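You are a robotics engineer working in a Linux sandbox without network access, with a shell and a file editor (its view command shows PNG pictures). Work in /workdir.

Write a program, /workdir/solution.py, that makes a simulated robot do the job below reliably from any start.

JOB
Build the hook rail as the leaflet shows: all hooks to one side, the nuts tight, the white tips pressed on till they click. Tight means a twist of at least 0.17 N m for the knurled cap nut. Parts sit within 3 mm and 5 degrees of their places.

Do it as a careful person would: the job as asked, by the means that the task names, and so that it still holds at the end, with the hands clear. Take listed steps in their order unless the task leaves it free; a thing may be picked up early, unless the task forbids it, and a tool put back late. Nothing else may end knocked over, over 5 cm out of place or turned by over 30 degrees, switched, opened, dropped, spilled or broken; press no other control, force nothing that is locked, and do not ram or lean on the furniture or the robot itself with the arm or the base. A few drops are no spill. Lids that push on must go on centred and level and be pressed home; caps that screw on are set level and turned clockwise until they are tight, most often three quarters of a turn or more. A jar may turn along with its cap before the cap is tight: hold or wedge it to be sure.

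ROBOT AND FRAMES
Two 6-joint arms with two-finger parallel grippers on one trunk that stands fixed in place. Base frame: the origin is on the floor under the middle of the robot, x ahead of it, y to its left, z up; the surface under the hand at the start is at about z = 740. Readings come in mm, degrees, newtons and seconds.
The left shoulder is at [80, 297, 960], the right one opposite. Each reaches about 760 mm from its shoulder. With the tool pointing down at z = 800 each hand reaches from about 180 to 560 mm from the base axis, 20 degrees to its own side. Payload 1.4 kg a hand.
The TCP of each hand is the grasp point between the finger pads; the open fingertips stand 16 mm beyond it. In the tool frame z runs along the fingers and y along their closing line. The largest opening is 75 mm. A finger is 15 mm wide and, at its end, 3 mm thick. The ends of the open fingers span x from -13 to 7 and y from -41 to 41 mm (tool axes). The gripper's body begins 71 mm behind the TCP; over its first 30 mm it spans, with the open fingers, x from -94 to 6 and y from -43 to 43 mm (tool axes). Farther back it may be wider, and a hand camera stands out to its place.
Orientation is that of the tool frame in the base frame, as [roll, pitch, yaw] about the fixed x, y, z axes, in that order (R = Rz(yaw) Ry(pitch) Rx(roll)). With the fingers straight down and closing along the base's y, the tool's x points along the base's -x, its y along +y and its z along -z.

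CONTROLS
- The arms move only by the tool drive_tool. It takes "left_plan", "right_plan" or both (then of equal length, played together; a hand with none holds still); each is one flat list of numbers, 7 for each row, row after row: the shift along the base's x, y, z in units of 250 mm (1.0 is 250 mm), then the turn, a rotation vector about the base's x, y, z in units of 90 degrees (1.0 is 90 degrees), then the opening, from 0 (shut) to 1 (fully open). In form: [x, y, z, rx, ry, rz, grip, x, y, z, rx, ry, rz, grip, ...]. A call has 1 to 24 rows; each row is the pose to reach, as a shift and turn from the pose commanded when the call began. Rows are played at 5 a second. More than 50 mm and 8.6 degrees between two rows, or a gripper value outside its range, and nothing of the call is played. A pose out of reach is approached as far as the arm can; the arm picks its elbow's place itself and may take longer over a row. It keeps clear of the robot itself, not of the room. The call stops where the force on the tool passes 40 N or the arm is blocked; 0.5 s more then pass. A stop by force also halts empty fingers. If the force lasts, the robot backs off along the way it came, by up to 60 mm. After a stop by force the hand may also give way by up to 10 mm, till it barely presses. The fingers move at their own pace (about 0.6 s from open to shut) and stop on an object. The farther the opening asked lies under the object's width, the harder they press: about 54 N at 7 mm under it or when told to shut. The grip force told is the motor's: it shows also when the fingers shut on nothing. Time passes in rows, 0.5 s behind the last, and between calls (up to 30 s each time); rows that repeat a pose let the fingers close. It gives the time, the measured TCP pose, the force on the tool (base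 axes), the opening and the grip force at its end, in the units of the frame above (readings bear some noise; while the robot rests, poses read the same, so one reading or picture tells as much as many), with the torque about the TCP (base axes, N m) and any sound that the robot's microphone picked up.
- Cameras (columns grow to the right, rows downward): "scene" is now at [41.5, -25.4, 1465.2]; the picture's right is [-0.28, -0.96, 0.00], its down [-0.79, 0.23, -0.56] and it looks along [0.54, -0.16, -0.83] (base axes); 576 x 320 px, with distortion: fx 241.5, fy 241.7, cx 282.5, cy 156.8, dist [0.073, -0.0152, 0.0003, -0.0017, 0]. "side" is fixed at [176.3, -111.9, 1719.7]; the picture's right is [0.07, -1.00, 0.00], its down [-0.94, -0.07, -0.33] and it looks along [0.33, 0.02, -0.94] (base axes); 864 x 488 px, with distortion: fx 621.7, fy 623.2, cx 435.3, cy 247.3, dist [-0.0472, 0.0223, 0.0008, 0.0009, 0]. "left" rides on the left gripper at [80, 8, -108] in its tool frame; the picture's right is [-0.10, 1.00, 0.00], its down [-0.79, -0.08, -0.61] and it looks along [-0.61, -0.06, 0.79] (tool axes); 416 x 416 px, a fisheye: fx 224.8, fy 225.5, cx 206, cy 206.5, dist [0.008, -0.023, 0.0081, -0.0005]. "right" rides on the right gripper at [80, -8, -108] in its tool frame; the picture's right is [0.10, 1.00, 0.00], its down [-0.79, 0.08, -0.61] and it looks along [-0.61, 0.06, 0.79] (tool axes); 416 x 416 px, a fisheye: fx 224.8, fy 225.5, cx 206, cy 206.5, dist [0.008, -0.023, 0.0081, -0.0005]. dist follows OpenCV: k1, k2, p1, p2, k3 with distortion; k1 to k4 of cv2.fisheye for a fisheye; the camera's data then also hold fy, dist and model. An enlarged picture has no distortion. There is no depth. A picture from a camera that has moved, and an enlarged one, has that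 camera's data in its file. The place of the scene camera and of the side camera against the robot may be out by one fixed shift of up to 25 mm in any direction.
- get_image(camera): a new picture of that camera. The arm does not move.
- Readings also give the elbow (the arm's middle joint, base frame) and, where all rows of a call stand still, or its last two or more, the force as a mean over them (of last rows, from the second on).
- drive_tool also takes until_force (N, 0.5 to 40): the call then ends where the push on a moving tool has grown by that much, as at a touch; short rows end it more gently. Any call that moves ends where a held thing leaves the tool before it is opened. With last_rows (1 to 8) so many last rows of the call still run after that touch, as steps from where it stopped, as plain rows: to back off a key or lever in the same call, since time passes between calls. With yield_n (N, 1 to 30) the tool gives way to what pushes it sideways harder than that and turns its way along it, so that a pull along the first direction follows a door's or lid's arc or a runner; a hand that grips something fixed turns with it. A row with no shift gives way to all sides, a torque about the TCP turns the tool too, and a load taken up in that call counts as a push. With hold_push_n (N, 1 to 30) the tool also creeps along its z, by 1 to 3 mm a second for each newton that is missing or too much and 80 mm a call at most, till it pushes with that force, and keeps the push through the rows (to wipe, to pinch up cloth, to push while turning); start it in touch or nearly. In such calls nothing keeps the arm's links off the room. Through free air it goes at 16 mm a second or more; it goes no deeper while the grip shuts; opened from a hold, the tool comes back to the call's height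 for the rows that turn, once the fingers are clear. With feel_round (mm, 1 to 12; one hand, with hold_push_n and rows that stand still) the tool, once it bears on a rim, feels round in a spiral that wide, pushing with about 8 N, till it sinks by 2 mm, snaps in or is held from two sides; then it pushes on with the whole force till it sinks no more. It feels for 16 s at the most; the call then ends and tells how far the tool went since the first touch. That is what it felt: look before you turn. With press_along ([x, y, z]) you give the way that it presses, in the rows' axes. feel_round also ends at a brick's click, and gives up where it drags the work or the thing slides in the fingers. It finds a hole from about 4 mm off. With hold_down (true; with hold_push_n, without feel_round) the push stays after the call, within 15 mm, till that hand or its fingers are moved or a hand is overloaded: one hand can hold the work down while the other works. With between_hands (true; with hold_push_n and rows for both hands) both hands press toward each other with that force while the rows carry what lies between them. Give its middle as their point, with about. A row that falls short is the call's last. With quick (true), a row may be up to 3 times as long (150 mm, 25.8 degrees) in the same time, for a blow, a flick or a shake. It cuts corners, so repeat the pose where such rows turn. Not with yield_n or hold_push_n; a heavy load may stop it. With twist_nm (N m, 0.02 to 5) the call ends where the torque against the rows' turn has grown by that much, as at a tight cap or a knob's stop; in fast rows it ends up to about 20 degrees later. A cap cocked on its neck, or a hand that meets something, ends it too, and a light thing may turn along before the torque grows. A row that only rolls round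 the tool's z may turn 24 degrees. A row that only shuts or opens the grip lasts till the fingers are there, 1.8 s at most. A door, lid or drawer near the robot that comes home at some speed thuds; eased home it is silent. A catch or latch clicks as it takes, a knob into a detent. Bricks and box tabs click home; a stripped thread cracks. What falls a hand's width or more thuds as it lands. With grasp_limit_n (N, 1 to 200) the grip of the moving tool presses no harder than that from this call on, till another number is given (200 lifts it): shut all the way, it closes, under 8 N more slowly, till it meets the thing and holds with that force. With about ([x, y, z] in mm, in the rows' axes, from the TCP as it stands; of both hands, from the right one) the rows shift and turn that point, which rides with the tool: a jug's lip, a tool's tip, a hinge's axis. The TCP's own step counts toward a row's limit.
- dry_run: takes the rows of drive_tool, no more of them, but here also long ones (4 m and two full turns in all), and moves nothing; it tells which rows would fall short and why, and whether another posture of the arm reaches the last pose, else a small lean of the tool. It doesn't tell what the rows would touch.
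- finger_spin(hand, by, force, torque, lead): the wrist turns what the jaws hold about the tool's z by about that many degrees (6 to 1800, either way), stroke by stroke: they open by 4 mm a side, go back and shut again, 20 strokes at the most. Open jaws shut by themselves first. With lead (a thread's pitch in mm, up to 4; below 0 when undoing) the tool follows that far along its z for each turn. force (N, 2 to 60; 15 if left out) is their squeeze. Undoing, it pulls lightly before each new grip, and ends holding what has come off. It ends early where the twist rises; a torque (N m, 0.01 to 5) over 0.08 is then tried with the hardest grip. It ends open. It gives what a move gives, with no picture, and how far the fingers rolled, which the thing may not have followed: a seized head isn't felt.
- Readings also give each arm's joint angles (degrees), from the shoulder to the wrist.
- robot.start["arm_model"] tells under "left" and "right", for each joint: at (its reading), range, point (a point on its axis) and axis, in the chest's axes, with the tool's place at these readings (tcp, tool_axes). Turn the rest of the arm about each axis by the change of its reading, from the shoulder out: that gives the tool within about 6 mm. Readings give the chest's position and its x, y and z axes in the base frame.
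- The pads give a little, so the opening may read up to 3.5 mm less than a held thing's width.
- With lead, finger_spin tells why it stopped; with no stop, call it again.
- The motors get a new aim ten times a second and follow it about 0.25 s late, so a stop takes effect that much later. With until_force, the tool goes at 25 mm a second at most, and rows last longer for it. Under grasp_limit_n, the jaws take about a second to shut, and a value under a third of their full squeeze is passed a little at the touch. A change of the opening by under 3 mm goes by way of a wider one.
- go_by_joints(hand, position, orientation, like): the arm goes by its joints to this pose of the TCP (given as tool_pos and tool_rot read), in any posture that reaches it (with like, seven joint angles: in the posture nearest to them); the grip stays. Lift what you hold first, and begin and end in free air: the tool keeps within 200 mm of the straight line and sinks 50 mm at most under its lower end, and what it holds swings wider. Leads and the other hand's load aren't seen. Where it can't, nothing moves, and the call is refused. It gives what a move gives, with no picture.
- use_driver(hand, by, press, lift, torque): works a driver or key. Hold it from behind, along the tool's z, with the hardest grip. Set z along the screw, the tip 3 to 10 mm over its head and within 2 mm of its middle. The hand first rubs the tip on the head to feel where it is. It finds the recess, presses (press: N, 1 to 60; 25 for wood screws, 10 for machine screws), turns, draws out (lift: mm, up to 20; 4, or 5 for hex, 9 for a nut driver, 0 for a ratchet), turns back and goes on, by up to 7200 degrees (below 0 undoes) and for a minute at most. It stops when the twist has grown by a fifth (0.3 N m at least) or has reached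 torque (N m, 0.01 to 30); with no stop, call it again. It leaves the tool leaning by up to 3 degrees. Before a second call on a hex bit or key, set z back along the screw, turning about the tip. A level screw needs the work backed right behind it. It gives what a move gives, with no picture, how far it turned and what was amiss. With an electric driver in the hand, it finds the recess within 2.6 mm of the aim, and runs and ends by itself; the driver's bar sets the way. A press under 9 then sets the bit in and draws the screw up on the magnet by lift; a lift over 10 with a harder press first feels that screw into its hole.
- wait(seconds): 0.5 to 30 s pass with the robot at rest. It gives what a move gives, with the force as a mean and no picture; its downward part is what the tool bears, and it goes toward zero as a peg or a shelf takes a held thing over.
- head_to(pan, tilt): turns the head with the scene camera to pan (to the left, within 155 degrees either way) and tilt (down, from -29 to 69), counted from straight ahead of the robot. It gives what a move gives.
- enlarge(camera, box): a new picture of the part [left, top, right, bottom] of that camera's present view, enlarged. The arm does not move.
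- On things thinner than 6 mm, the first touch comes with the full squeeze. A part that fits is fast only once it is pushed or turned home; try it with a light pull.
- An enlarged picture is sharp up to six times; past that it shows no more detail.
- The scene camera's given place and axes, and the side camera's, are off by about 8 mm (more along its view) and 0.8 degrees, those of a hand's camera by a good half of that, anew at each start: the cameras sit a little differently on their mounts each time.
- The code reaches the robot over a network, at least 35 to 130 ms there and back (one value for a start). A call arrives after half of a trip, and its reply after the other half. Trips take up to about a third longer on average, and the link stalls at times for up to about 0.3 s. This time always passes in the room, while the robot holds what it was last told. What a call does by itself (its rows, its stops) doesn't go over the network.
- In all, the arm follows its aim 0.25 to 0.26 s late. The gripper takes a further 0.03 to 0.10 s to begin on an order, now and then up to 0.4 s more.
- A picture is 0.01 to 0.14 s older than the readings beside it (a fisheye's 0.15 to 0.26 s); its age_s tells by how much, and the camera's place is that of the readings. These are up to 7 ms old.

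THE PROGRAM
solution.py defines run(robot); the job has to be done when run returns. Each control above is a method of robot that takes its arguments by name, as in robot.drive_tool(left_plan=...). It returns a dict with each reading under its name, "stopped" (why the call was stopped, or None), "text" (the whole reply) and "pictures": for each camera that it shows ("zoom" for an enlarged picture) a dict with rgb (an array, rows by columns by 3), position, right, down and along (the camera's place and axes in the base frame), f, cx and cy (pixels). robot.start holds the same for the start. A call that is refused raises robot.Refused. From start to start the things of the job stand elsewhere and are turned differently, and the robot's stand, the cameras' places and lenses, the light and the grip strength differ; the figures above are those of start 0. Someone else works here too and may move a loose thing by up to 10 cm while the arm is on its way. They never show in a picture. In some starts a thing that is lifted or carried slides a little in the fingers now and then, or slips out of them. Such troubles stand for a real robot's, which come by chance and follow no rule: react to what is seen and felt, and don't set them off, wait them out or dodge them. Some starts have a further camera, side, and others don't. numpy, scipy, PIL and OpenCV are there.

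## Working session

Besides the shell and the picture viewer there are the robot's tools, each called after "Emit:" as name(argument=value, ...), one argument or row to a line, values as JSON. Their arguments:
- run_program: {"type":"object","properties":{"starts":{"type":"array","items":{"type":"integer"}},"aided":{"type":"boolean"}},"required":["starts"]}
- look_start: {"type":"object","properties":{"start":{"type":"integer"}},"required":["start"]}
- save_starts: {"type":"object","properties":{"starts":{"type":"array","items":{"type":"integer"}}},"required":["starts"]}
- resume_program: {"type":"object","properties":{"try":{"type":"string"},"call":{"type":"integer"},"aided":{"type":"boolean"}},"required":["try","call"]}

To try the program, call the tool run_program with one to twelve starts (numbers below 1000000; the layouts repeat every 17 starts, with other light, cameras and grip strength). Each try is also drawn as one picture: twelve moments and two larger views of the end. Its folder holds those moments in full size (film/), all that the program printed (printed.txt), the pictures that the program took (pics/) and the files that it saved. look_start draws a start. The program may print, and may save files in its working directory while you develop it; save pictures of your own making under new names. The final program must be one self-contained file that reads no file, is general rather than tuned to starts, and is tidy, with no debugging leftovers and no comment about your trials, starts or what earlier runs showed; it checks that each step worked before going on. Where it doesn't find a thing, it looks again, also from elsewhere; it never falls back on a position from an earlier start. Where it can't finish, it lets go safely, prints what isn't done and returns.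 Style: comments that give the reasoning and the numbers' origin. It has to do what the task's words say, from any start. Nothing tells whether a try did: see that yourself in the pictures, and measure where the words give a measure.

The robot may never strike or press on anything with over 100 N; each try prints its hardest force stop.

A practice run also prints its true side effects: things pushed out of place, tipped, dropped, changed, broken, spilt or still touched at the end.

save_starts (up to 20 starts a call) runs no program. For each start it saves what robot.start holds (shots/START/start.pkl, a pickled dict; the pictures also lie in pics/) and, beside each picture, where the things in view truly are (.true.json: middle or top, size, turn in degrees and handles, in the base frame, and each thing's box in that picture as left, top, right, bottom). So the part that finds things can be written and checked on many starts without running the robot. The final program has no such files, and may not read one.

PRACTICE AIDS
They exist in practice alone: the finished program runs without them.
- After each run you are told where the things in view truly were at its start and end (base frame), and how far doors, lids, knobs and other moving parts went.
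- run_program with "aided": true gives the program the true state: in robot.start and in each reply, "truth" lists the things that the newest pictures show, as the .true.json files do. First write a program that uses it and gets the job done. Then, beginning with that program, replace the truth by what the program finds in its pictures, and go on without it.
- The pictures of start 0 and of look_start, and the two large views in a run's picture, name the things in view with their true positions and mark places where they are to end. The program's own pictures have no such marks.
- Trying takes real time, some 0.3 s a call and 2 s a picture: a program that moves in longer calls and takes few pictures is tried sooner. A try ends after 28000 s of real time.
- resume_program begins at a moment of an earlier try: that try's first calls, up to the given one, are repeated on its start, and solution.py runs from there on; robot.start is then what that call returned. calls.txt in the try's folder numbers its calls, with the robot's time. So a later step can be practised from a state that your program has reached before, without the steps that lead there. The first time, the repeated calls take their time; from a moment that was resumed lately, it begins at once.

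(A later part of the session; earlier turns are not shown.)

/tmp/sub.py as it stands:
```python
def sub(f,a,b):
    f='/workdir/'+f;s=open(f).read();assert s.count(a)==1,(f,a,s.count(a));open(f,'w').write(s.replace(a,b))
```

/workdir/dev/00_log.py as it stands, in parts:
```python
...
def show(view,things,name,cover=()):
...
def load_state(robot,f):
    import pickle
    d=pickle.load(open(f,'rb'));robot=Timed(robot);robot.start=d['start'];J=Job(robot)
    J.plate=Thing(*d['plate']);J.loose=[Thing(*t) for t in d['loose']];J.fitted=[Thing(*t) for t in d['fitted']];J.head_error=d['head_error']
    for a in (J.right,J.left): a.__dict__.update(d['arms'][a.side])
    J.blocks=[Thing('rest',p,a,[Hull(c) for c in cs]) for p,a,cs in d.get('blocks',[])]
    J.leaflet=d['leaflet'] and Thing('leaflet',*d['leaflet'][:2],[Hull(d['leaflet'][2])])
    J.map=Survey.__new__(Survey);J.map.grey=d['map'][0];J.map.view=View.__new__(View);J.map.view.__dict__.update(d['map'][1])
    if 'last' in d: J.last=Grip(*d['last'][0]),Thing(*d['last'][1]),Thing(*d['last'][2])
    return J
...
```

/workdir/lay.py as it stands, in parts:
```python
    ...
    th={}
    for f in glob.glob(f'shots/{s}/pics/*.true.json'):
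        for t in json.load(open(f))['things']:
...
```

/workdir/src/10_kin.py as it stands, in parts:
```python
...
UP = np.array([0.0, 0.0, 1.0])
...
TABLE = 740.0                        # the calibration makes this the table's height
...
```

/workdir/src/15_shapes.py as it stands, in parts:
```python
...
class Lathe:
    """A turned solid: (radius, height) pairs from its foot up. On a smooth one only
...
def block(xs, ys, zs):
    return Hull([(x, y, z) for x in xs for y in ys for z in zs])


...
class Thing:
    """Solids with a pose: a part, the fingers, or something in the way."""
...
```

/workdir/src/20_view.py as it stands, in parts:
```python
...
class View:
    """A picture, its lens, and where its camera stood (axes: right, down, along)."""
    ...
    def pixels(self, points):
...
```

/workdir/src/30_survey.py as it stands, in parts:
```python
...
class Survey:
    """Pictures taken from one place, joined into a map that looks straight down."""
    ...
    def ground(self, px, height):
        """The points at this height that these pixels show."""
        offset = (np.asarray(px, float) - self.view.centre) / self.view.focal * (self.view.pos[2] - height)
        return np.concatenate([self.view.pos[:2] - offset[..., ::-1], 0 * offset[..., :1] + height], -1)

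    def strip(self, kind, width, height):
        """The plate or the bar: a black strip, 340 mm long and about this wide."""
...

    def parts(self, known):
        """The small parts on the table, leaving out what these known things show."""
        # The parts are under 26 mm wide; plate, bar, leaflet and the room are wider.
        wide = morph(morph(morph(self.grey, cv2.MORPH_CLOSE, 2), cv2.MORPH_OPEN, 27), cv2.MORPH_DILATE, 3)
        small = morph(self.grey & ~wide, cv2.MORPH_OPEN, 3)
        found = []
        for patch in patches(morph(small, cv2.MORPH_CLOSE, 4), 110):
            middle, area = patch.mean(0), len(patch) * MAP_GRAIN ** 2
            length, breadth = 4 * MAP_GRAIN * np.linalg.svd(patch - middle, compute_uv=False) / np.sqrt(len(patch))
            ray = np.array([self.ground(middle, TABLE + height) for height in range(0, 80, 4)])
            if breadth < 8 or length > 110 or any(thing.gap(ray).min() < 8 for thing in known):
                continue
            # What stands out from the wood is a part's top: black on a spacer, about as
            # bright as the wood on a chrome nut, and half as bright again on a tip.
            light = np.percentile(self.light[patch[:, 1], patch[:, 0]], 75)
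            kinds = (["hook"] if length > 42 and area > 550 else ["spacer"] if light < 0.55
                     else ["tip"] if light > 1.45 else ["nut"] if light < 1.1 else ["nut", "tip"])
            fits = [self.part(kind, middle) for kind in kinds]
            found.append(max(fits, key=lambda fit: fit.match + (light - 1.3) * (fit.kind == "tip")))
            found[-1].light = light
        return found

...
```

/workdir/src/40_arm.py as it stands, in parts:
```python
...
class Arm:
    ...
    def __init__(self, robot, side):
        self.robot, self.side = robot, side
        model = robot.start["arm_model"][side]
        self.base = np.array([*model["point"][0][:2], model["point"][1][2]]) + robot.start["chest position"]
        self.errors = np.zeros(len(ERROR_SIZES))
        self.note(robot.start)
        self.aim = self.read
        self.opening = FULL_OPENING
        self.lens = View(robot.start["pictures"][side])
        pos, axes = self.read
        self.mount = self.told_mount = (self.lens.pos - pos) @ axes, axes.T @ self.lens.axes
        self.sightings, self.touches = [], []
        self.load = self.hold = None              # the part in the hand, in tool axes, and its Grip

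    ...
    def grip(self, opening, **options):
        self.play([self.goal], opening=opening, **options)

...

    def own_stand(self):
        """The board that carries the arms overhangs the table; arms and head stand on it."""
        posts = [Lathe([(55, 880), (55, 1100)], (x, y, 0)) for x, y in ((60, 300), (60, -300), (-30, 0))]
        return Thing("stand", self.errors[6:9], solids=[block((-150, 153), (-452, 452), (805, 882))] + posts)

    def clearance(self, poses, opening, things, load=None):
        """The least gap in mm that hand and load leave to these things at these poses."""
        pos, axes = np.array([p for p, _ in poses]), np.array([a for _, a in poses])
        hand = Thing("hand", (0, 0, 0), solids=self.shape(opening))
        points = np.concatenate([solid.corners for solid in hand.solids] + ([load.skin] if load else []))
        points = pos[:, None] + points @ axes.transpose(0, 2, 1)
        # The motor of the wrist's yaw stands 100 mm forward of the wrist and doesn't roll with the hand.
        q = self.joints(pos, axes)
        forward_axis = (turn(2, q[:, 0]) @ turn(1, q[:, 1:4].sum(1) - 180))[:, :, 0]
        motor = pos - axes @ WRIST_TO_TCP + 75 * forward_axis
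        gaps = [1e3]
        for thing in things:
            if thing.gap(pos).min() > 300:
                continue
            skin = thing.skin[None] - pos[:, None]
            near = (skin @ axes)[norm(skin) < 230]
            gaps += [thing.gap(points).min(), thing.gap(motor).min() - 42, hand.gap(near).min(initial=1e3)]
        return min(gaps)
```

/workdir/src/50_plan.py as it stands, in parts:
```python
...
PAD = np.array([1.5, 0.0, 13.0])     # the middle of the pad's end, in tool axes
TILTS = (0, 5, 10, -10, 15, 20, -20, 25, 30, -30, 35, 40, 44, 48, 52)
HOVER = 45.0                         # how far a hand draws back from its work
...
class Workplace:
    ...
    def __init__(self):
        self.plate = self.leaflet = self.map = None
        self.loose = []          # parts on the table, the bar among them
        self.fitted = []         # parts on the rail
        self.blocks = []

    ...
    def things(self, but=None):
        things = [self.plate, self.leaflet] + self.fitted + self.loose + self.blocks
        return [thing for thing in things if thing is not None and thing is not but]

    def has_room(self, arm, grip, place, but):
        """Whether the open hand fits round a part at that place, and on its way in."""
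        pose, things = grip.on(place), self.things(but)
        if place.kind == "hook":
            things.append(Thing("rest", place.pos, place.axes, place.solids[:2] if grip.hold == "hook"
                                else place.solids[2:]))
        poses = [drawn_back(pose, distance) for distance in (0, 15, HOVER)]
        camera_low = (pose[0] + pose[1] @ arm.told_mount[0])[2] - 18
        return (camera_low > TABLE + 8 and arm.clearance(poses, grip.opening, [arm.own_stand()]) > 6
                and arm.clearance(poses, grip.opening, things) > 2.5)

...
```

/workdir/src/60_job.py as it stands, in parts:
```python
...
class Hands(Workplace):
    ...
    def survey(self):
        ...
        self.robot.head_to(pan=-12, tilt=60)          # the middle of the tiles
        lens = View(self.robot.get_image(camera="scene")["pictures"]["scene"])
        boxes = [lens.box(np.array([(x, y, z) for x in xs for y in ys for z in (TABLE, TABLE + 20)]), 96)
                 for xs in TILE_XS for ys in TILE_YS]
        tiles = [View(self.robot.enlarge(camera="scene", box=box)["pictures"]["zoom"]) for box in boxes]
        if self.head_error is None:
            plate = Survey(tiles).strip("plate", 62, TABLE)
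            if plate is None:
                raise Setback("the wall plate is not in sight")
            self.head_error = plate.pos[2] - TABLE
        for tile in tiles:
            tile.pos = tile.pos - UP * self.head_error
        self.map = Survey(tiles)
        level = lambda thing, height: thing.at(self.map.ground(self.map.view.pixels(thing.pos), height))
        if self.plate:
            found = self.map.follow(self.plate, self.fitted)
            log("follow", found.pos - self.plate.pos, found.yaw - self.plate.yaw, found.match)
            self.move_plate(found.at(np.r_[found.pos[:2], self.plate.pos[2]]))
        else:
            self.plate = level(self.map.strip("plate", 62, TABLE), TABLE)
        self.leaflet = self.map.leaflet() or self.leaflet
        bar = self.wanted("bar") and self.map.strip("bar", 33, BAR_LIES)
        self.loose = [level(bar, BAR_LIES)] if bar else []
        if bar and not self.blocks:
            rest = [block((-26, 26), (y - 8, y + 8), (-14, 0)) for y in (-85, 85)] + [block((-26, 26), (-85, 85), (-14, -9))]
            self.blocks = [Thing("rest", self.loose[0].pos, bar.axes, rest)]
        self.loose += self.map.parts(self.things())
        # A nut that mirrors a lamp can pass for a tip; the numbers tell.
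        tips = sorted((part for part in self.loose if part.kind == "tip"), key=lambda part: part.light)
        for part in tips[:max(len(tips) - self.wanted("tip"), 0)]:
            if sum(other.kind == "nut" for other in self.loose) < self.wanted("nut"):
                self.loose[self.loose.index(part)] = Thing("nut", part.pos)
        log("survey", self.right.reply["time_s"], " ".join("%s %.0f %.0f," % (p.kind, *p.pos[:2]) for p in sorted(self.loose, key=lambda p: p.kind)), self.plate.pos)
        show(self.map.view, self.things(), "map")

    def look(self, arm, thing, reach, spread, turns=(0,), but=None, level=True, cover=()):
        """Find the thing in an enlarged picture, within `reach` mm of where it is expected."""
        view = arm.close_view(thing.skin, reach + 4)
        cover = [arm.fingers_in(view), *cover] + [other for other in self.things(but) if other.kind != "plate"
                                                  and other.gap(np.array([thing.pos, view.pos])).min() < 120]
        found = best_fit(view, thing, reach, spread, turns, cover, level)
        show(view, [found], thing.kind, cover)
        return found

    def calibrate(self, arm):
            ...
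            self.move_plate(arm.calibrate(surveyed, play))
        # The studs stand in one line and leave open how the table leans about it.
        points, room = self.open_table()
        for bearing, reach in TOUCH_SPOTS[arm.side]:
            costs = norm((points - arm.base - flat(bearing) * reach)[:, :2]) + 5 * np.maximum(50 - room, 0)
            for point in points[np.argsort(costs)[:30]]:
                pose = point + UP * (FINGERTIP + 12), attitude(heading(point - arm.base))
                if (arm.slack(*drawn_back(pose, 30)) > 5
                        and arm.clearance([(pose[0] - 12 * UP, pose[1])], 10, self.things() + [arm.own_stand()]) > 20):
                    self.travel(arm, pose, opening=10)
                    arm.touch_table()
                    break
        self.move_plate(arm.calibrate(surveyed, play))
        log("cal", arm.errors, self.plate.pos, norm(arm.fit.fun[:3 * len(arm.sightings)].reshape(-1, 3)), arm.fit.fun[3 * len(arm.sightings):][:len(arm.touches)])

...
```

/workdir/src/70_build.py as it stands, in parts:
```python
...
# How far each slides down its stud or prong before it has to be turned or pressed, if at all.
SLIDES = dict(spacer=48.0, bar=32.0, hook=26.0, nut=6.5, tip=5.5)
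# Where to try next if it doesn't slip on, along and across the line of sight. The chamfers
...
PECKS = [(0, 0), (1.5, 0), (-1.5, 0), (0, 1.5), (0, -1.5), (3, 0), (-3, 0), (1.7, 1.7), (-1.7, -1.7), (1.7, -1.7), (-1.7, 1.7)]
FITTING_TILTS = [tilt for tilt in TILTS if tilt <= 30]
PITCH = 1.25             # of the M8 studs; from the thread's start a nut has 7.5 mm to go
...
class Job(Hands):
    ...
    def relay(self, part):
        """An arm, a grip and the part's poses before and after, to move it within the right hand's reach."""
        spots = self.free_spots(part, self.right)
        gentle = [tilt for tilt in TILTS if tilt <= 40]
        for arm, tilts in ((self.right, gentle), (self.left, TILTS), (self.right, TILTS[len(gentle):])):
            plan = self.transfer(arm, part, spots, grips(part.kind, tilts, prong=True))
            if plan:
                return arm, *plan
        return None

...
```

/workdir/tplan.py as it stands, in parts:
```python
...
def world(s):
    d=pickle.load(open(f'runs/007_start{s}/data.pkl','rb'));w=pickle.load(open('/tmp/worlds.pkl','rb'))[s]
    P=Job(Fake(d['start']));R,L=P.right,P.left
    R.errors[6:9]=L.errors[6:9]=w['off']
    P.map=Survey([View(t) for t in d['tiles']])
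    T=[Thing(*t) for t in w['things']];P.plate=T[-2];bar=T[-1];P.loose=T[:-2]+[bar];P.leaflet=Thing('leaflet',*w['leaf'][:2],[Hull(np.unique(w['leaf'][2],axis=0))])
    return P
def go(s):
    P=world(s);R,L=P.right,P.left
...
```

View /workdir/pics/m.png

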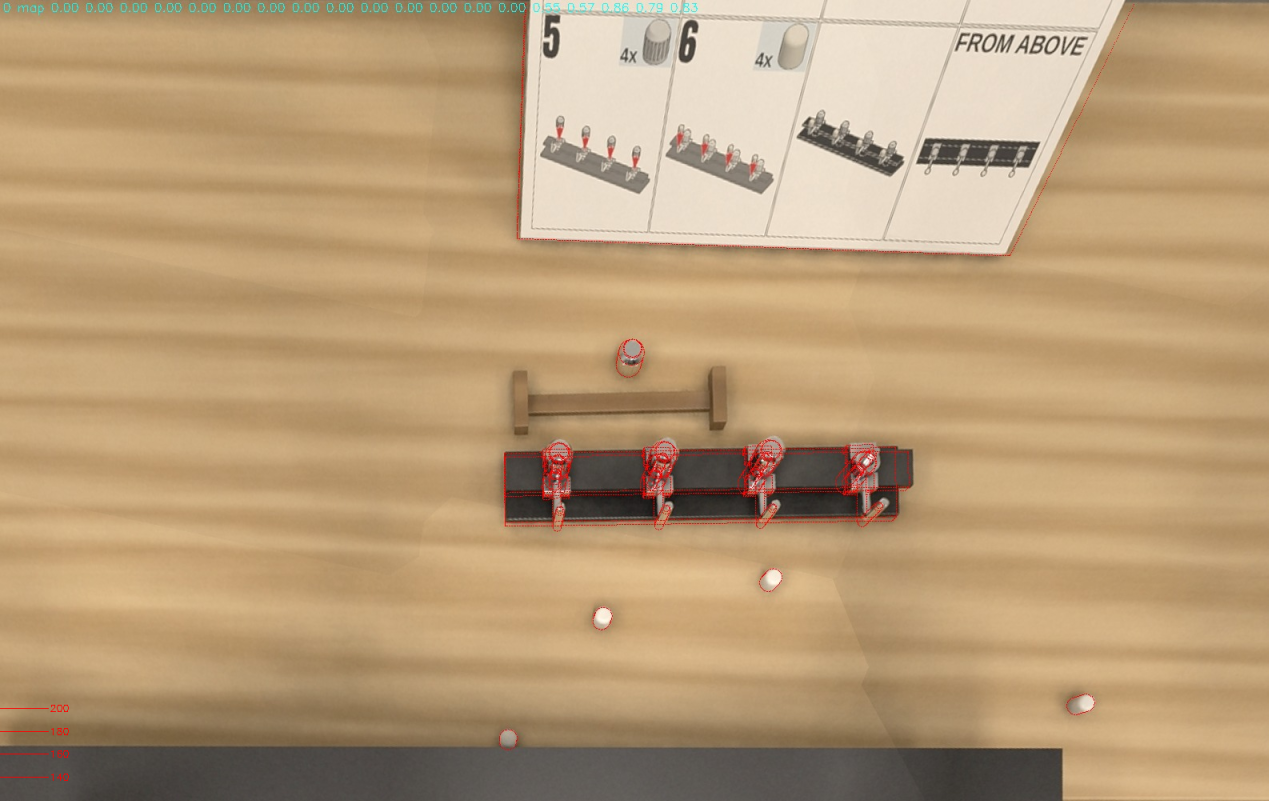

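```bash
cd /workdir && grep -h "^cal" runs/01[123]_start*/log.txt runs/009*/log.txt | cut -c1-130; cat > t4.py <<'E'
from lib import *
W=pickle.load(open('/tmp/worlds.pkl','rb'))
for s in sorted(W):
    d=pickle.load(open(f'runs/007_start{s}/data.pkl','rb'));T=[View(t) for t in d['tiles']]
    he=Survey(T).strip('plate',62,TABLE).pos[2]-TABLE
    for t in T: t.pos=t.pos-UP*he
    S=Survey(T);pl=S.strip('plate',62,TABLE)
    tr=[t for f in glob.glob(f'shots/{s}/pics/*.true.json') for t in json.load(open(f))['things'] if t['name']=='wall plate'][0]['centre']
    out=[]
    for y in (-400,-200,100):
        c=int((410-y)/.7);col=S.grey[:,c-20:c+20].mean(1)>.9
        r=len(col)-5
        while col[r]: r-=1
        out.append(820-r*.7)
    eye=S.view.pos;edge=eye[0]+(np.array(out)-eye[0])*(eye[2]-880)/(eye[2]-740)
    print(s,'survey-truth',(pl.pos-tr)[:2].round(),'he',round(he),'eye',eye.round(),'edge(880) survey',edge.round(),'truth',(edge-(pl.pos-tr)[0]).round(),'off',np.round(W[s]['off']),d['start']['chest position'])
E
python3 t4.py
```

```text
cal [-0.  -0.   0.1 -0.9 -1.7  1.9 22.3  8.7  2.6 -0.3  0.  -0.6  0.3  0.3  0.8] [ 510.6 -136.   740. ] [0.9 0.9 1.2 1.7 0.7 1.7 1
cal [-0.1  1.1 -0.3  1.8  0.4 -0.6 -4.9 -2.4  5.6 -0.1 -0.9 -0.1 -0.2  0.6  0.8] [ 389.8 -202.7  740. ] [0.4 0.5 0.8 1.3 1.2 1.2 1
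cal [ 0.   0.1  1.1  1.6 -1.7  2.8 19.6 -0.8  6.2 -0.1  0.1 -0.3  0.3  0.4  0.8] [ 432.3 -156.9  740. ] [0.7 0.5 1.1 1.4 1.7 1.3 0
cal [-0.1  1.   0.1  1.3  0.4 -0.5 -4.5 -2.3  6.9 -0.2 -0.9  0.1 -0.2  0.7  0.6] [ 389.7 -202.8  740. ] [0.5 0.3 0.5 1.  1.6 1.4 1
cal [ 0.1  0.3  1.8  0.9 -1.8  2.7 20.  -0.5  9.2 -0.1  0.1 -0.4  0.2  0.3  0.5] [ 432.2 -156.8  740. ] [0.7 0.6 1.3 1.6 1.4 1.2 0
cal [ 0.1  0.4 -0.1 -1.3 -0.5  0.3 15.5  2.4  5.3 -0.6 -0.6 -0.3  0.2  0.6  0.9] [ 394.1 -149.7  740. ] [0.3 1.1 0.6 0.7 0.5 0.5 0
cal [ -0.4   0.5   0.6   1.3   2.2   0.3  21.9 -12.3   6.4  -0.1  -0.6  -0.5   0.5   0.2   0.9] [439.7 -80.1 740. ] [0.7 0.1 0.4 0
cal [-0.   0.8 -0.2  2.1 -0.1 -1.1 -3.1 -2.   1.7 -0.5 -1.  -0.2 -0.1  0.5  0.6] [ 391.2 -203.6  737. ] [0.4 0.4 1.1 1.  1.8 1.  0
cal [ 0.  -0.3  1.6  1.6 -1.8  2.8 19.8 -0.2  2.1 -0.   0.1 -0.4  0.3  0.3  0.7] [ 432.4 -156.8  737.7] [0.7 0.6 1.  1.3 1.4 0.4 0
cal [ 0.   0.5 -0.7 -0.4 -2.1  1.3 20.7  8.2  3.1 -0.6 -0.2 -0.6  0.3  0.2  0.9] [ 510.8 -135.9  740. ] [1.  1.1 2.2 2.6 2.2 1.2 0
cal [-0.6  0.1  0.4 -0.4  2.8 -1.4 23.4  1.9 -5.   0.1  0.4  0.1 -0.5 -0.1  0.1] [ 510.8 -135.9  740. ] [0.7 1.  1.2 1.3 1.9 2.1 0
cal [-0.1  1.1 -0.1  1.5  0.1 -0.8 -5.2 -1.9  6.5 -0.4 -0.9 -0.1 -0.3  0.6  0.5] [ 389.8 -202.8  740. ] [0.5 0.3 0.4 1.3 1.7 1.3 0
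cal [ 0.1  0.4  1.5  1.3 -1.8  2.8 20.  -0.4  9.1 -0.1  0.  -0.2  0.4  0.2  0.5] [ 432.3 -156.9  740. ] [0.7 0.5 1.1 1.2 1.6 1.1 0
0 survey-truth [26.  4.] he -19 eye [  37.  -17. 1478.] edge(880) survey [214. 215. 216.] truth [188. 190. 191.] off [28.  3. -1.] [0.1, -0.0, 959.8]
1 survey-truth [-18.  -2.] he -11 eye [  36.  -18. 1469.] edge(880) survey [140. 141. 142.] truth [158. 159. 160.] off [-18.  -2.   1.] [-0.1, 0.1, 960.0]
2 survey-truth [11. -0.] he -1 eye [  37.  -18. 1459.] edge(880) survey [201. 201. 203.] truth [190. 191. 192.] off [11. -0. -0.] [-0.3, 0.0, 960.1]
4 survey-truth [-3.  0.] he 0 eye [  36.  -17. 1459.] edge(880) survey [156. 156. 155.] truth [158. 158. 158.] off [-2. -1.  0.] [-0.1, 0.1, 960.1]
5 survey-truth [  4. -14.] he 7 eye [  36.  -18. 1451.] edge(880) survey [199. 197. 196.] truth [195. 193. 192.] off [  4. -14.   1.] [-0.3, -0.1, 960.0]
6 survey-truth [17.  2.] he 8 eye [  37.  -18. 1451.] edge(880) survey [175. 174. 172.] truth [158. 157. 155.] off [17.  2.  1.] [0.1, -0.1, 960.0]
7 survey-truth [-12.   2.] he 5 eye [  36.  -18. 1454.] edge(880) survey [151. 149. 146.] truth [163. 161. 158.] off [-12.   2.   1.] [-0.1, 0.0, 960.0]
10 survey-truth [-5. -5.] he -2 eye [  36.  -18. 1461.] edge(880) survey [154. 153. 152.] truth [159. 158. 157.] off [-5. -5. -0.] [-0.0, 0.1, 959.9]
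11 survey-truth [17. -5.] he -11 eye [  37.  -18. 1470.] edge(880) survey [207. 207. 208.] truth [190. 190. 191.] off [17. -5.  0.] [0.0, 0.0, 960.1]
13 survey-truth [ 5. -3.] he -1 eye [  36.  -18. 1460.] edge(880) survey [167. 165. 163.] truth [162. 161. 158.] off [ 5. -3.  1.] [0.2, 0.0, 960.1]
14 survey-truth [-1. -4.] he -11 eye [  36.  -18. 1470.] edge(880) survey [194. 194. 193.] truth [195. 195. 195.] off [-2. -5. -1.] [-0.0, 0.1, 960.0]
16 survey-truth [ 9. -8.] he -6 eye [  37.  -18. 1465.] edge(880) survey [243. 240. 236.] truth [234. 231. 227.] off [ 8. -8. -2.] [-0.2, 0.0, 960.0]
```

```bash
cd /workdir && python3 - <<'E'
from sub import sub
import re
s=open('src/40_arm.py').read()
i=s.index('    def own_stand(');j=s.index('    def clearance(')
open('src/40_arm.py','w').write(s[:i]+s[j:])
sub('src/30_survey.py','''    def parts(self, known):''','''    def stand(self):
        """The robot's own board, 65 to 140 mm over the table's near edge, and the posts of
        arms and head on it. It reaches no farther than where the wood begins to show."""
        columns = self.view.pixels(np.array([(200, y, TABLE) for y in range(-400, 200, 20)]))[:, 0].astype(int)
        rows = len(self.grey) - 5 - np.argmin(self.grey[-5::-1, columns], 0)
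        front = min(np.median(self.ground(np.c_[columns, rows], 880)[:, 0]), 190)
        posts = [Lathe([(65, 880), (65, 1100)], (x, y, 0)) for x, y in ((60, 300), (60, -300), (-30, 0))]
        return Thing("stand", (0, 0, 0), solids=[block((-150, front + 2), (-470, 470), (802, 885))] + posts)

    def parts(self, known):''')
for f in ('50_plan','60_job','70_build'):
    s=open(f'src/{f}.py').read()
    s=s.replace(' + [arm.own_stand()]','');open(f'src/{f}.py','w').write(s)
sub('src/50_plan.py','''        return (camera_low > TABLE + 8 and arm.clearance(poses, grip.opening, [arm.own_stand()]) > 6
                and arm.clearance(poses, grip.opening, things) > 2.5)''','''        return camera_low > TABLE + 8 and arm.clearance(poses, grip.opening, things) > 2.5''')
sub('src/50_plan.py','self.plate = self.leaflet = self.map = None','self.plate = self.leaflet = self.stand = self.map = None')
sub('src/50_plan.py','[self.plate, self.leaflet] +','[self.plate, self.leaflet, self.stand] +')
sub('src/50_plan.py','TILTS = (0, 5, 10, -10, 15, 20, -20, 25, 30, -30, 35, 40, 44, 48, 52)','TILTS = (0, 5, 10, -10, 15, 20, -20, 25, 30, -30, 35, 40, -40, 44, 48, -48, 52)')
sub('src/70_build.py','for tilt in TILTS if tilt <= 30]','for tilt in TILTS if abs(tilt) <= 30]')
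sub('src/70_build.py','for tilt in TILTS if tilt <= 40]','for tilt in TILTS if abs(tilt) <= 40]')
sub('src/60_job.py','''            self.plate = level(self.map.strip("plate", 62, TABLE), TABLE)
''','''            self.plate = level(self.map.strip("plate", 62, TABLE), TABLE)
            self.stand = self.map.stand()
''')
sub('src/60_job.py','if other.kind != "plate"','if other.kind not in ("plate", "stand")')
sub('src/60_job.py','show(self.map.view, self.things(), "map")','show(self.map.view, self.things(but=self.stand), "map")')
sub('dev/00_log.py',"    if 'last' in d:","    J.stand=J.map.stand()\n    if 'last' in d:")
sub('tplan.py',"    return P\n","    P.stand=P.map.stand()\n    return P\n")
sub('src/70_build.py','nut=6.5, tip=5.5)','nut=6.5, tip=4.5)')
E
grep -n own_stand src/*.py; python3 - <<'E'
import os;os.chdir('/workdir')
from tplan import *
for s in (1,10,0):
    P=world(s);print(P.stand.solids[0].corners[:,0].max())
P=world(10);tip=Thing('tip',(170,-250,740));P.loose.append(tip);r=P.relay(tip);print(r and (r[0].side,r[1].tilt,r[3].pos))
go(1)
E
./build.sh dev/00_log.py dev/main.py
```

```text
141.8076527062753
154.7753478018921
192.0
('right', -30, array([ 300., -420.,  740.]))
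start 1 | spacer F0 F0 F-10 F20 | bar F0(90,0) | hook F0 r-20>F0 F0 F10 | nut F0[0:204] F0[0:204] F30[0:204] l30>F0[0:204] | tip F0 F0 F0 F-30 3
```

```bash
cd /workdir && ls && wc -l src/* dev/* solution.py
```

```text
__pycache__
build.sh
bund.py
dev
dev0.py
kin0.py
lay.py
lib.py
mont.py
pics
runs
shots
solution.py
src
start0
sub.py
t.py
t2.py
t3.py
t4.py
tplan.py
vis0.py
   114 src/10_kin.py
   180 src/15_shapes.py
    55 src/20_view.py
   152 src/25_fit.py
   146 src/30_survey.py
   267 src/40_arm.py
   168 src/50_plan.py
   239 src/60_job.py
   301 src/70_build.py
    47 dev/00_log.py
    33 dev/collect1.py
    17 dev/e1.py
    16 dev/e2.py
    23 dev/e3.py
    35 dev/e4.py
    12 dev/e5.py
     6 dev/main.py
  1675 solution.py
  3486 total
```

```bash
cd /workdir && cat src/70_build.py
```

```text
# ---------------------------------------------------------------- building the rail

# The leaflet's steps after the plate, and how high over the table each part's foot ends up.
SEAT_HEIGHTS = dict(spacer=8.0, bar=24.0, hook=26.0, nut=42.0, tip=54.0)
# How far each slides down its stud or prong before it has to be turned or pressed, if at all.
SLIDES = dict(spacer=48.0, bar=32.0, hook=26.0, nut=6.5, tip=4.5)
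# Where to try next if it doesn't slip on, along and across the line of sight. The chamfers
# catch from about 1.2 mm, and along that line the camera errs most.
PECKS = [(0, 0), (1.5, 0), (-1.5, 0), (0, 1.5), (0, -1.5), (3, 0), (-3, 0), (1.7, 1.7), (-1.7, -1.7), (1.7, -1.7), (-1.7, 1.7)]
FITTING_TILTS = [tilt for tilt in TILTS if abs(tilt) <= 30]
PITCH = 1.25             # of the M8 studs; from the thread's start a nut has 7.5 mm to go
NUT_TURN = 7.5 / PITCH * 360
SNUG, TIGHT = 0.20, 0.24     # N m; the job asks for 0.17, and the pads slip at about 0.3
TURNING_OPENING = 38.0
ATTEMPTS = 6


def seats(kind):
    """Where the parts of a kind belong, in the plate's frame. The prongs point to the robot."""
    lift = UP * SEAT_HEIGHTS[kind]
    if kind == "bar":
        return [Thing(kind, lift)]
    return [Thing(kind, place + lift - PRONG * (kind == "tip"), turn(2, 180)) for place in STUD_PLACES]


class Job(Hands):

    # -- getting a part into the right hand

    def fetch(self, seat):
        """Take a part for this seat; one out of reach is brought nearer first. Gives the
        pose that it is to have on the rail."""
        target, kind, arm = [(0, self.on_plate(seat))], seat.kind, self.right
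        for part in sorted((p for p in self.loose if p.kind == kind), key=lambda p: norm(p.pos - arm.base)):
            for _ in range(3):
                plan = self.transfer(arm, part, target, grips(kind, FITTING_TILTS))
                if plan:
                    grip, start, end = plan
                    log("== fetch", kind, grip.tilt, grip.turned, grip.roll, part.pos, end.yaw, arm.reply["time_s"])
                    self.park(self.left)
                    self.take(arm, grip, start, part)
                    return end
                plan = kind != "bar" and self.relay(part)
                if not plan:
                    break
                helper, grip, start, end = plan
                log("== relay", helper.side, kind, grip.hold, grip.tilt, grip.turned, part.pos, end.pos, arm.reply["time_s"])
                self.park(self.left if helper is arm else arm)
                if not helper.sightings:
                    self.calibrate(helper)
                self.take(helper, grip, start, part)
                part = self.set_down(helper, end)
        raise Setback("no %s is in sight and in reach" % kind)

    def relay(self, part):
        """An arm, a grip and the part's poses before and after, to move it within the right hand's reach."""
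        spots = self.free_spots(part, self.right)
        gentle = [tilt for tilt in TILTS if abs(tilt) <= 40]
        for arm, tilts in ((self.right, gentle), (self.left, TILTS), (self.right, TILTS[len(gentle):])):
            plan = self.transfer(arm, part, spots, grips(part.kind, tilts, prong=True))
            if plan:
                return arm, *plan
        return None

    # -- onto its stud or prong

    def find_pin(self, kind, top):
        """Where the right hand's camera sees the top of the stud or prong that is expected
        at `top`; for the bar, the middle between the studs' tops. Gives the rail's yaw too."""
        arm, spot, spread = self.right, UP * STUD_TOP, [2, 2, 1.5, 0.1, 0.1]
        cover = [arm.load.carried_by(*arm.pose)]
        if kind == "bar":
            found = self.look_along(arm, self.plate.at(top - spot), 10, spread + [0.5], cover=cover + self.fitted)
        elif kind in ("nut", "tip"):
            # Among so much chrome a short pin is easily mistaken, so its hook is found first.
            hook = min((part for part in self.fitted if part.kind == "hook"), key=lambda part: norm(part.pos - top))
            spot = UP * (STUD_TOP - SEAT_HEIGHTS["hook"]) if kind == "nut" else PRONG + UP * PRONG_TOP
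            pin = Lathe([(4, HUB_TOP), (4, spot[2] - 1.6), (2.9, spot[2])]) if kind == "nut" else hook.solids[1]
            solids = hook.solids + ([pin] if kind == "nut" else cap_nut(UP * HUB_TOP))
            view = arm.close_view(hook.skin if kind == "tip" else [top, top - 30 * UP], 17 if kind == "tip" else 26)
            cover.append(arm.fingers_in(view))
            whole = best_fit(view, Thing("hook", hook.pos, hook.axes, solids), 13, spread + [2], (-2, 0, 2), cover)
            found = best_fit(view, Thing("pin", whole.pos, whole.axes, [pin]), 1.5, [1, 1, 1, 0, 0, 0], cover=cover)
            log("  hook", whole.pos - hook.pos, whole.match, found.pos - whole.pos)
            show(view, [whole, found], "pin", cover)
        else:
            found = self.look(arm, Thing("stud", top - spot, self.plate.axes), 13, spread + [0], cover=cover)
        log("pin", found.world(spot) - top, found.match)
        if found.match < 0.3:
            raise Setback("the place for a %s is not in sight" % kind)
        self.track_plate(top, found.world(spot))
        return found.world(spot), found.yaw

    def track_plate(self, expected, seen):
        """The plate slides easily. Share a miss at one point out between a shift (3 mm are
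        likely) and a turn (1.5 degrees), allowing 1.5 mm for the sighting itself."""
        rates = np.c_[np.eye(2), np.radians(np.cross(UP, expected - self.plate.pos))[:2]]
        likely = np.diag([3.0, 3.0, 1.5]) ** 2
        change = likely @ rates.T @ np.linalg.solve(rates @ likely @ rates.T + 1.5 ** 2 * np.eye(2), (seen - expected)[:2])
        self.move_plate(self.plate.at(self.plate.pos + change * [1, 1, 0], turn(2, change[2]) @ self.plate.axes))

    def line_up(self, seat, place):
        """Find out how the load lies to its stud or prong. Gives the hand's pose at which
        the load's hole is right on the top of it."""
        arm, kind = self.right, seat.kind
        mouth = UP * 4 * (kind == "hook")          # a hook's lips hang 4 mm under its saddle
        top = self.plate.world(seat.pos * [1, 1, 0] + UP * (SEAT_HEIGHTS["hook"] + PRONG_TOP if kind == "tip" else STUD_TOP))
        meeting = lambda: holding(arm.load, place.at(top - mouth))
        pos, axes = meeting()
        across = unit(axes[:, 1] * [1, 1, 0])
        across *= np.sign(across @ (arm.base - pos))
        if kind in ROUND:
            # The pin has to show under the near side of the load.
            to_camera = pos + 18 * UP + axes @ arm.mount[0] - top
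            hidden = HOLDS[kind][0] / 2 + 7 - 18 * norm(to_camera[:2]) / to_camera[2]
            hover = pos + 18 * UP - max(hidden, 0) * unit(to_camera * [1, 1, 0]), axes
        else:
            # Bar and hook hide the stud, so they look from beside it.
            hover = pos + 18 * UP + across * (40 if kind == "bar" else 34), axes
        self.travel(arm, hover)
        arm.settle(*hover)
        seen = self.check_load(arm)
        top, yaw = self.find_pin(kind, top)
        if kind == "bar":
            place = place.at(place.pos, turn(2, yaw))
        else:
            if kind == "hook":
                place = self.on_plate(seat)
            # One picture leaves open how far away the load is. Resting its rim on the
            # top tells its height, and with that its place along the line of sight.
            pos, axes = meeting()
            arm.move(pos + across * (5.5 if kind == "tip" else 7) + 8 * UP, axes, step=15.0)
            if not arm.lower(16):
                raise Setback("a %s met nothing where its place was seen" % kind)
            rise = top[2] - arm.load.carried_by(*arm.pose).world(mouth)[2]
            log("touch", rise, arm.force)
            arm.load = raised(seen, rise).seen_from(*seen.view.tool)
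            arm.move(arm.goal[0] + 6 * UP)
        return meeting()

    def slip_on(self, kind, meeting):
        """Lower the load as far as it slides. Rubbing about for the hole would only drag
        the plate along, so after a miss the hand lifts and tries beside."""
        arm, (pos, axes) = self.right, meeting
        along, across = flat(heading(axes[:, 0]) + 180), unit(axes[:, 1] * [1, 1, 0])
        depth = lambda: pos[2] - arm.pose[0][2]
        for ahead, aside in PECKS:
            over = pos + ahead * along + aside * across + 5 * UP
            arm.settle(over, axes)
            arm.lower(5 + SLIDES[kind] + 6, 6)
            log("peck", ahead, aside, "depth", depth(), (arm.pose[0] - pos)[:2], arm.force)
            if arm.width < 3:
                raise Setback("a %s has slipped out of the hand" % kind)
            if depth() > min(5, SLIDES[kind] - 2.5):
                break
            arm.move(arm.goal[0] * [1, 1, 0] + UP * over[2])
        else:
            raise Setback("a %s would not go on" % kind)
        # A hole that leans on its stud catches at the ledge under the thread, and a hook's
        # lips on the bar's edges. A shake frees it.
        rock = 4.0 * (kind == "hook")
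        for attempt in range(6):
            if depth() > SLIDES[kind] - 2.5:
                return
            here = arm.goal[0] + 2 * UP
            arm.play([(here + flat(120.0 * k + 90 * attempt) * 2.5 * 0.8 ** k, axes) for k in range(6)]
                     + [(here + flat(120.0 * attempt) * 0.8 * (attempt > 0), turn(2, rock * (0, 1, -1)[attempt % 3] * 0.7) @ axes)])
            arm.lower(SLIDES[kind] - depth() + 4, 9)
            log("shake", depth(), (arm.pose[0] - pos)[:2], arm.force)
        if depth() < SLIDES[kind] - 2.5:
            raise Setback("a %s sticks on its way down" % kind)

    # -- nuts and tips

    def spanner(self, nut):
        """The grip, and the first and last yaw, for long clockwise strokes round this nut.
        A far one needs a tilted hand; the roll joint allows 102 degrees to either side."""
        arm, best = self.right, (None, 0, 0)
        yaws = heading(nut.pos - arm.base) + np.linspace(102, -102, 25)
        things = self.things()
        for grip in grips("nut", range(0, 45, 5)):
            poses = [grip.on(nut.at(nut.pos - 7.5 * UP, turn(2, yaw))) for yaw in yaws]
            first = None
            for yaw, pose in zip(yaws, poses):
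                if arm.slack(pose[0] + 10 * UP, pose[1]) > 4 and arm.clearance([pose], TURNING_OPENING, things) > 2:
                    first = yaw if first is None else first
                    if first - yaw > best[1] - best[2] + 10 * (grip is not best[0]):
                        best = grip, first, yaw
                else:
                    first = None
            if best[1] - best[2] > 190:
                break
        return best

    def screw(self):
        """Turn the nut that the right hand has set on its stud until it is tight."""
        arm = self.right
        nut = arm.load.carried_by(*arm.goal)
        grip, first, last = self.spanner(nut)
        if first - last < 30:
            raise Setback("there is no room to turn a nut")
        log("spanner", grip.tilt, first - last)
        arm.load, tilt, turned, stops = None, arm.hold.tilt, 0.0, 0
        yaw = lambda: (first + last) / 2 + wrap(heading(arm.pose[1][:, 1]) - 90 - (first + last) / 2)
        at = lambda yaw, sunk, tilt=grip.tilt: Grip("nut", tilt).on(nut.at(nut.pos - sunk * UP, turn(2, yaw)))
        sunk = lambda turned: min(turned, NUT_TURN) / 360 * PITCH
        while turned < NUT_TURN + 500:
            start = (first + last) / 2 + 10 if stops % 2 else first
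            arm.grip(TURNING_OPENING)
            count = int(max(abs(start - yaw()) / 22, abs(grip.tilt - tilt) / 8)) + 2
            back = [at(y, sunk(turned), t) for y, t in np.linspace((yaw(), tilt), (start, grip.tilt), count)[1:]]
            if arm.play(back + back[-1:], quick=True):
                raise Setback("the hand was stopped beside a nut")
            arm.grip(0)
            tilt = grip.tilt
            if abs(arm.width + PAD_GIVE - grip.width) > 3.2:
                raise Setback("the fingers missed a nut")
            if stops % 2:
                # A slow pull with a fresh grip proves it. Leaning on it keeps the plate from turning too.
                why = arm.play([at(start - a, sunk(turned) + 2.5) for a in np.arange(0, 23, 2.0)], twist_nm=TIGHT)
            else:
                quick = turned + start - last < NUT_TURN - 250
                angles = np.linspace(0, start - last, int((start - last - 1) / (17 if quick else 8.5)) + 2)[1:]
                why = arm.play([at(start - a, sunk(turned + a)) for a in angles], twist_nm=SNUG, quick=bool(quick))
            turned += start - yaw()
            log("stroke", round(turned), arm.width, arm.force, arm.moment[2], arm.pose[0][2] - at(0, sunk(turned))[0][2], why and why[14:60])
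            if why and "torque" in why:
                stops += 1
                if stops >= 2 and turned > NUT_TURN - 400:
                    return
            elif stops % 2:
                stops += 1
            if stops > 6:
                break
        raise Setback("a nut does not get tight as it should")

    def press(self, meeting):
        """Push the tip home. It snaps at about 9 N, 12 mm down, and at 14 N the rail would
        begin to tip over its front edge; hence the small steps."""
        arm, snapped = self.right, False
        depth = lambda: meeting[0][2] - arm.pose[0][2]
        for _ in range(12):
            arm.move(arm.goal[0] - 1.5 * UP)
            snapped = snapped or "snap" in arm.reply["text"] or "click" in arm.reply["text"]
            log("press", depth(), arm.pose[0][2] - arm.goal[0][2], arm.force, snapped)
            if arm.force[2] > (8 if snapped else 15) or snapped and depth() > 12:
                break
        if not snapped:
            raise Setback("a tip does not click")

    # -- the whole job

    def fit(self, seat):
        arm, kind = self.right, seat.kind
        place = self.fetch(seat)
        meeting = self.line_up(seat, place)
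        self.slip_on(kind, meeting)
        opening = arm.hold.opening
        if kind == "nut":
            self.screw()
        elif kind == "tip":
            self.press(meeting)
            arm.move(arm.pose[0])
        self.release(arm, opening)
        self.fitted.append(self.on_plate(seat))

    def recover(self):
        """Get the hands free and clear, and look at the table anew."""
        for arm in (self.right, self.left):
            if arm.load and arm.width > 3:
                arm.move(arm.goal[0] * [1, 1, 0] + UP * max(arm.goal[0][2], TABLE + 100), step=6.0)
                part = arm.load.carried_by(*arm.pose)
                if part.kind == "bar":
                    spots = [(0, part.at(self.blocks[0].pos, self.blocks[0].axes))]
                else:
                    spots = self.free_spots(part, self.right)
                spot = self.best_place(arm, Grip(arm.hold.hold, arm.hold.tilt, arm.hold.turned), spots, None)[1]
                self.set_down(arm, spot, look=False)
            elif arm.goal[0][2] < TABLE + 100:
                self.release(arm, max(arm.width + 14, arm.opening))
            arm.load = None
        self.survey()

    def build(self):
        self.survey()
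        self.calibrate(self.right)
        for kind in SEAT_HEIGHTS:
            for seat in seats(kind):
                for attempt in range(ATTEMPTS):
                    try:
                        self.fit(seat)
                        break
                    except Setback as setback:
                        log("SETBACK", setback, self.right.reply["time_s"])
                        if attempt == ATTEMPTS - 1:
                            raise
                        self.recover()
            save_state(self, kind)
        self.park(self.right)
```

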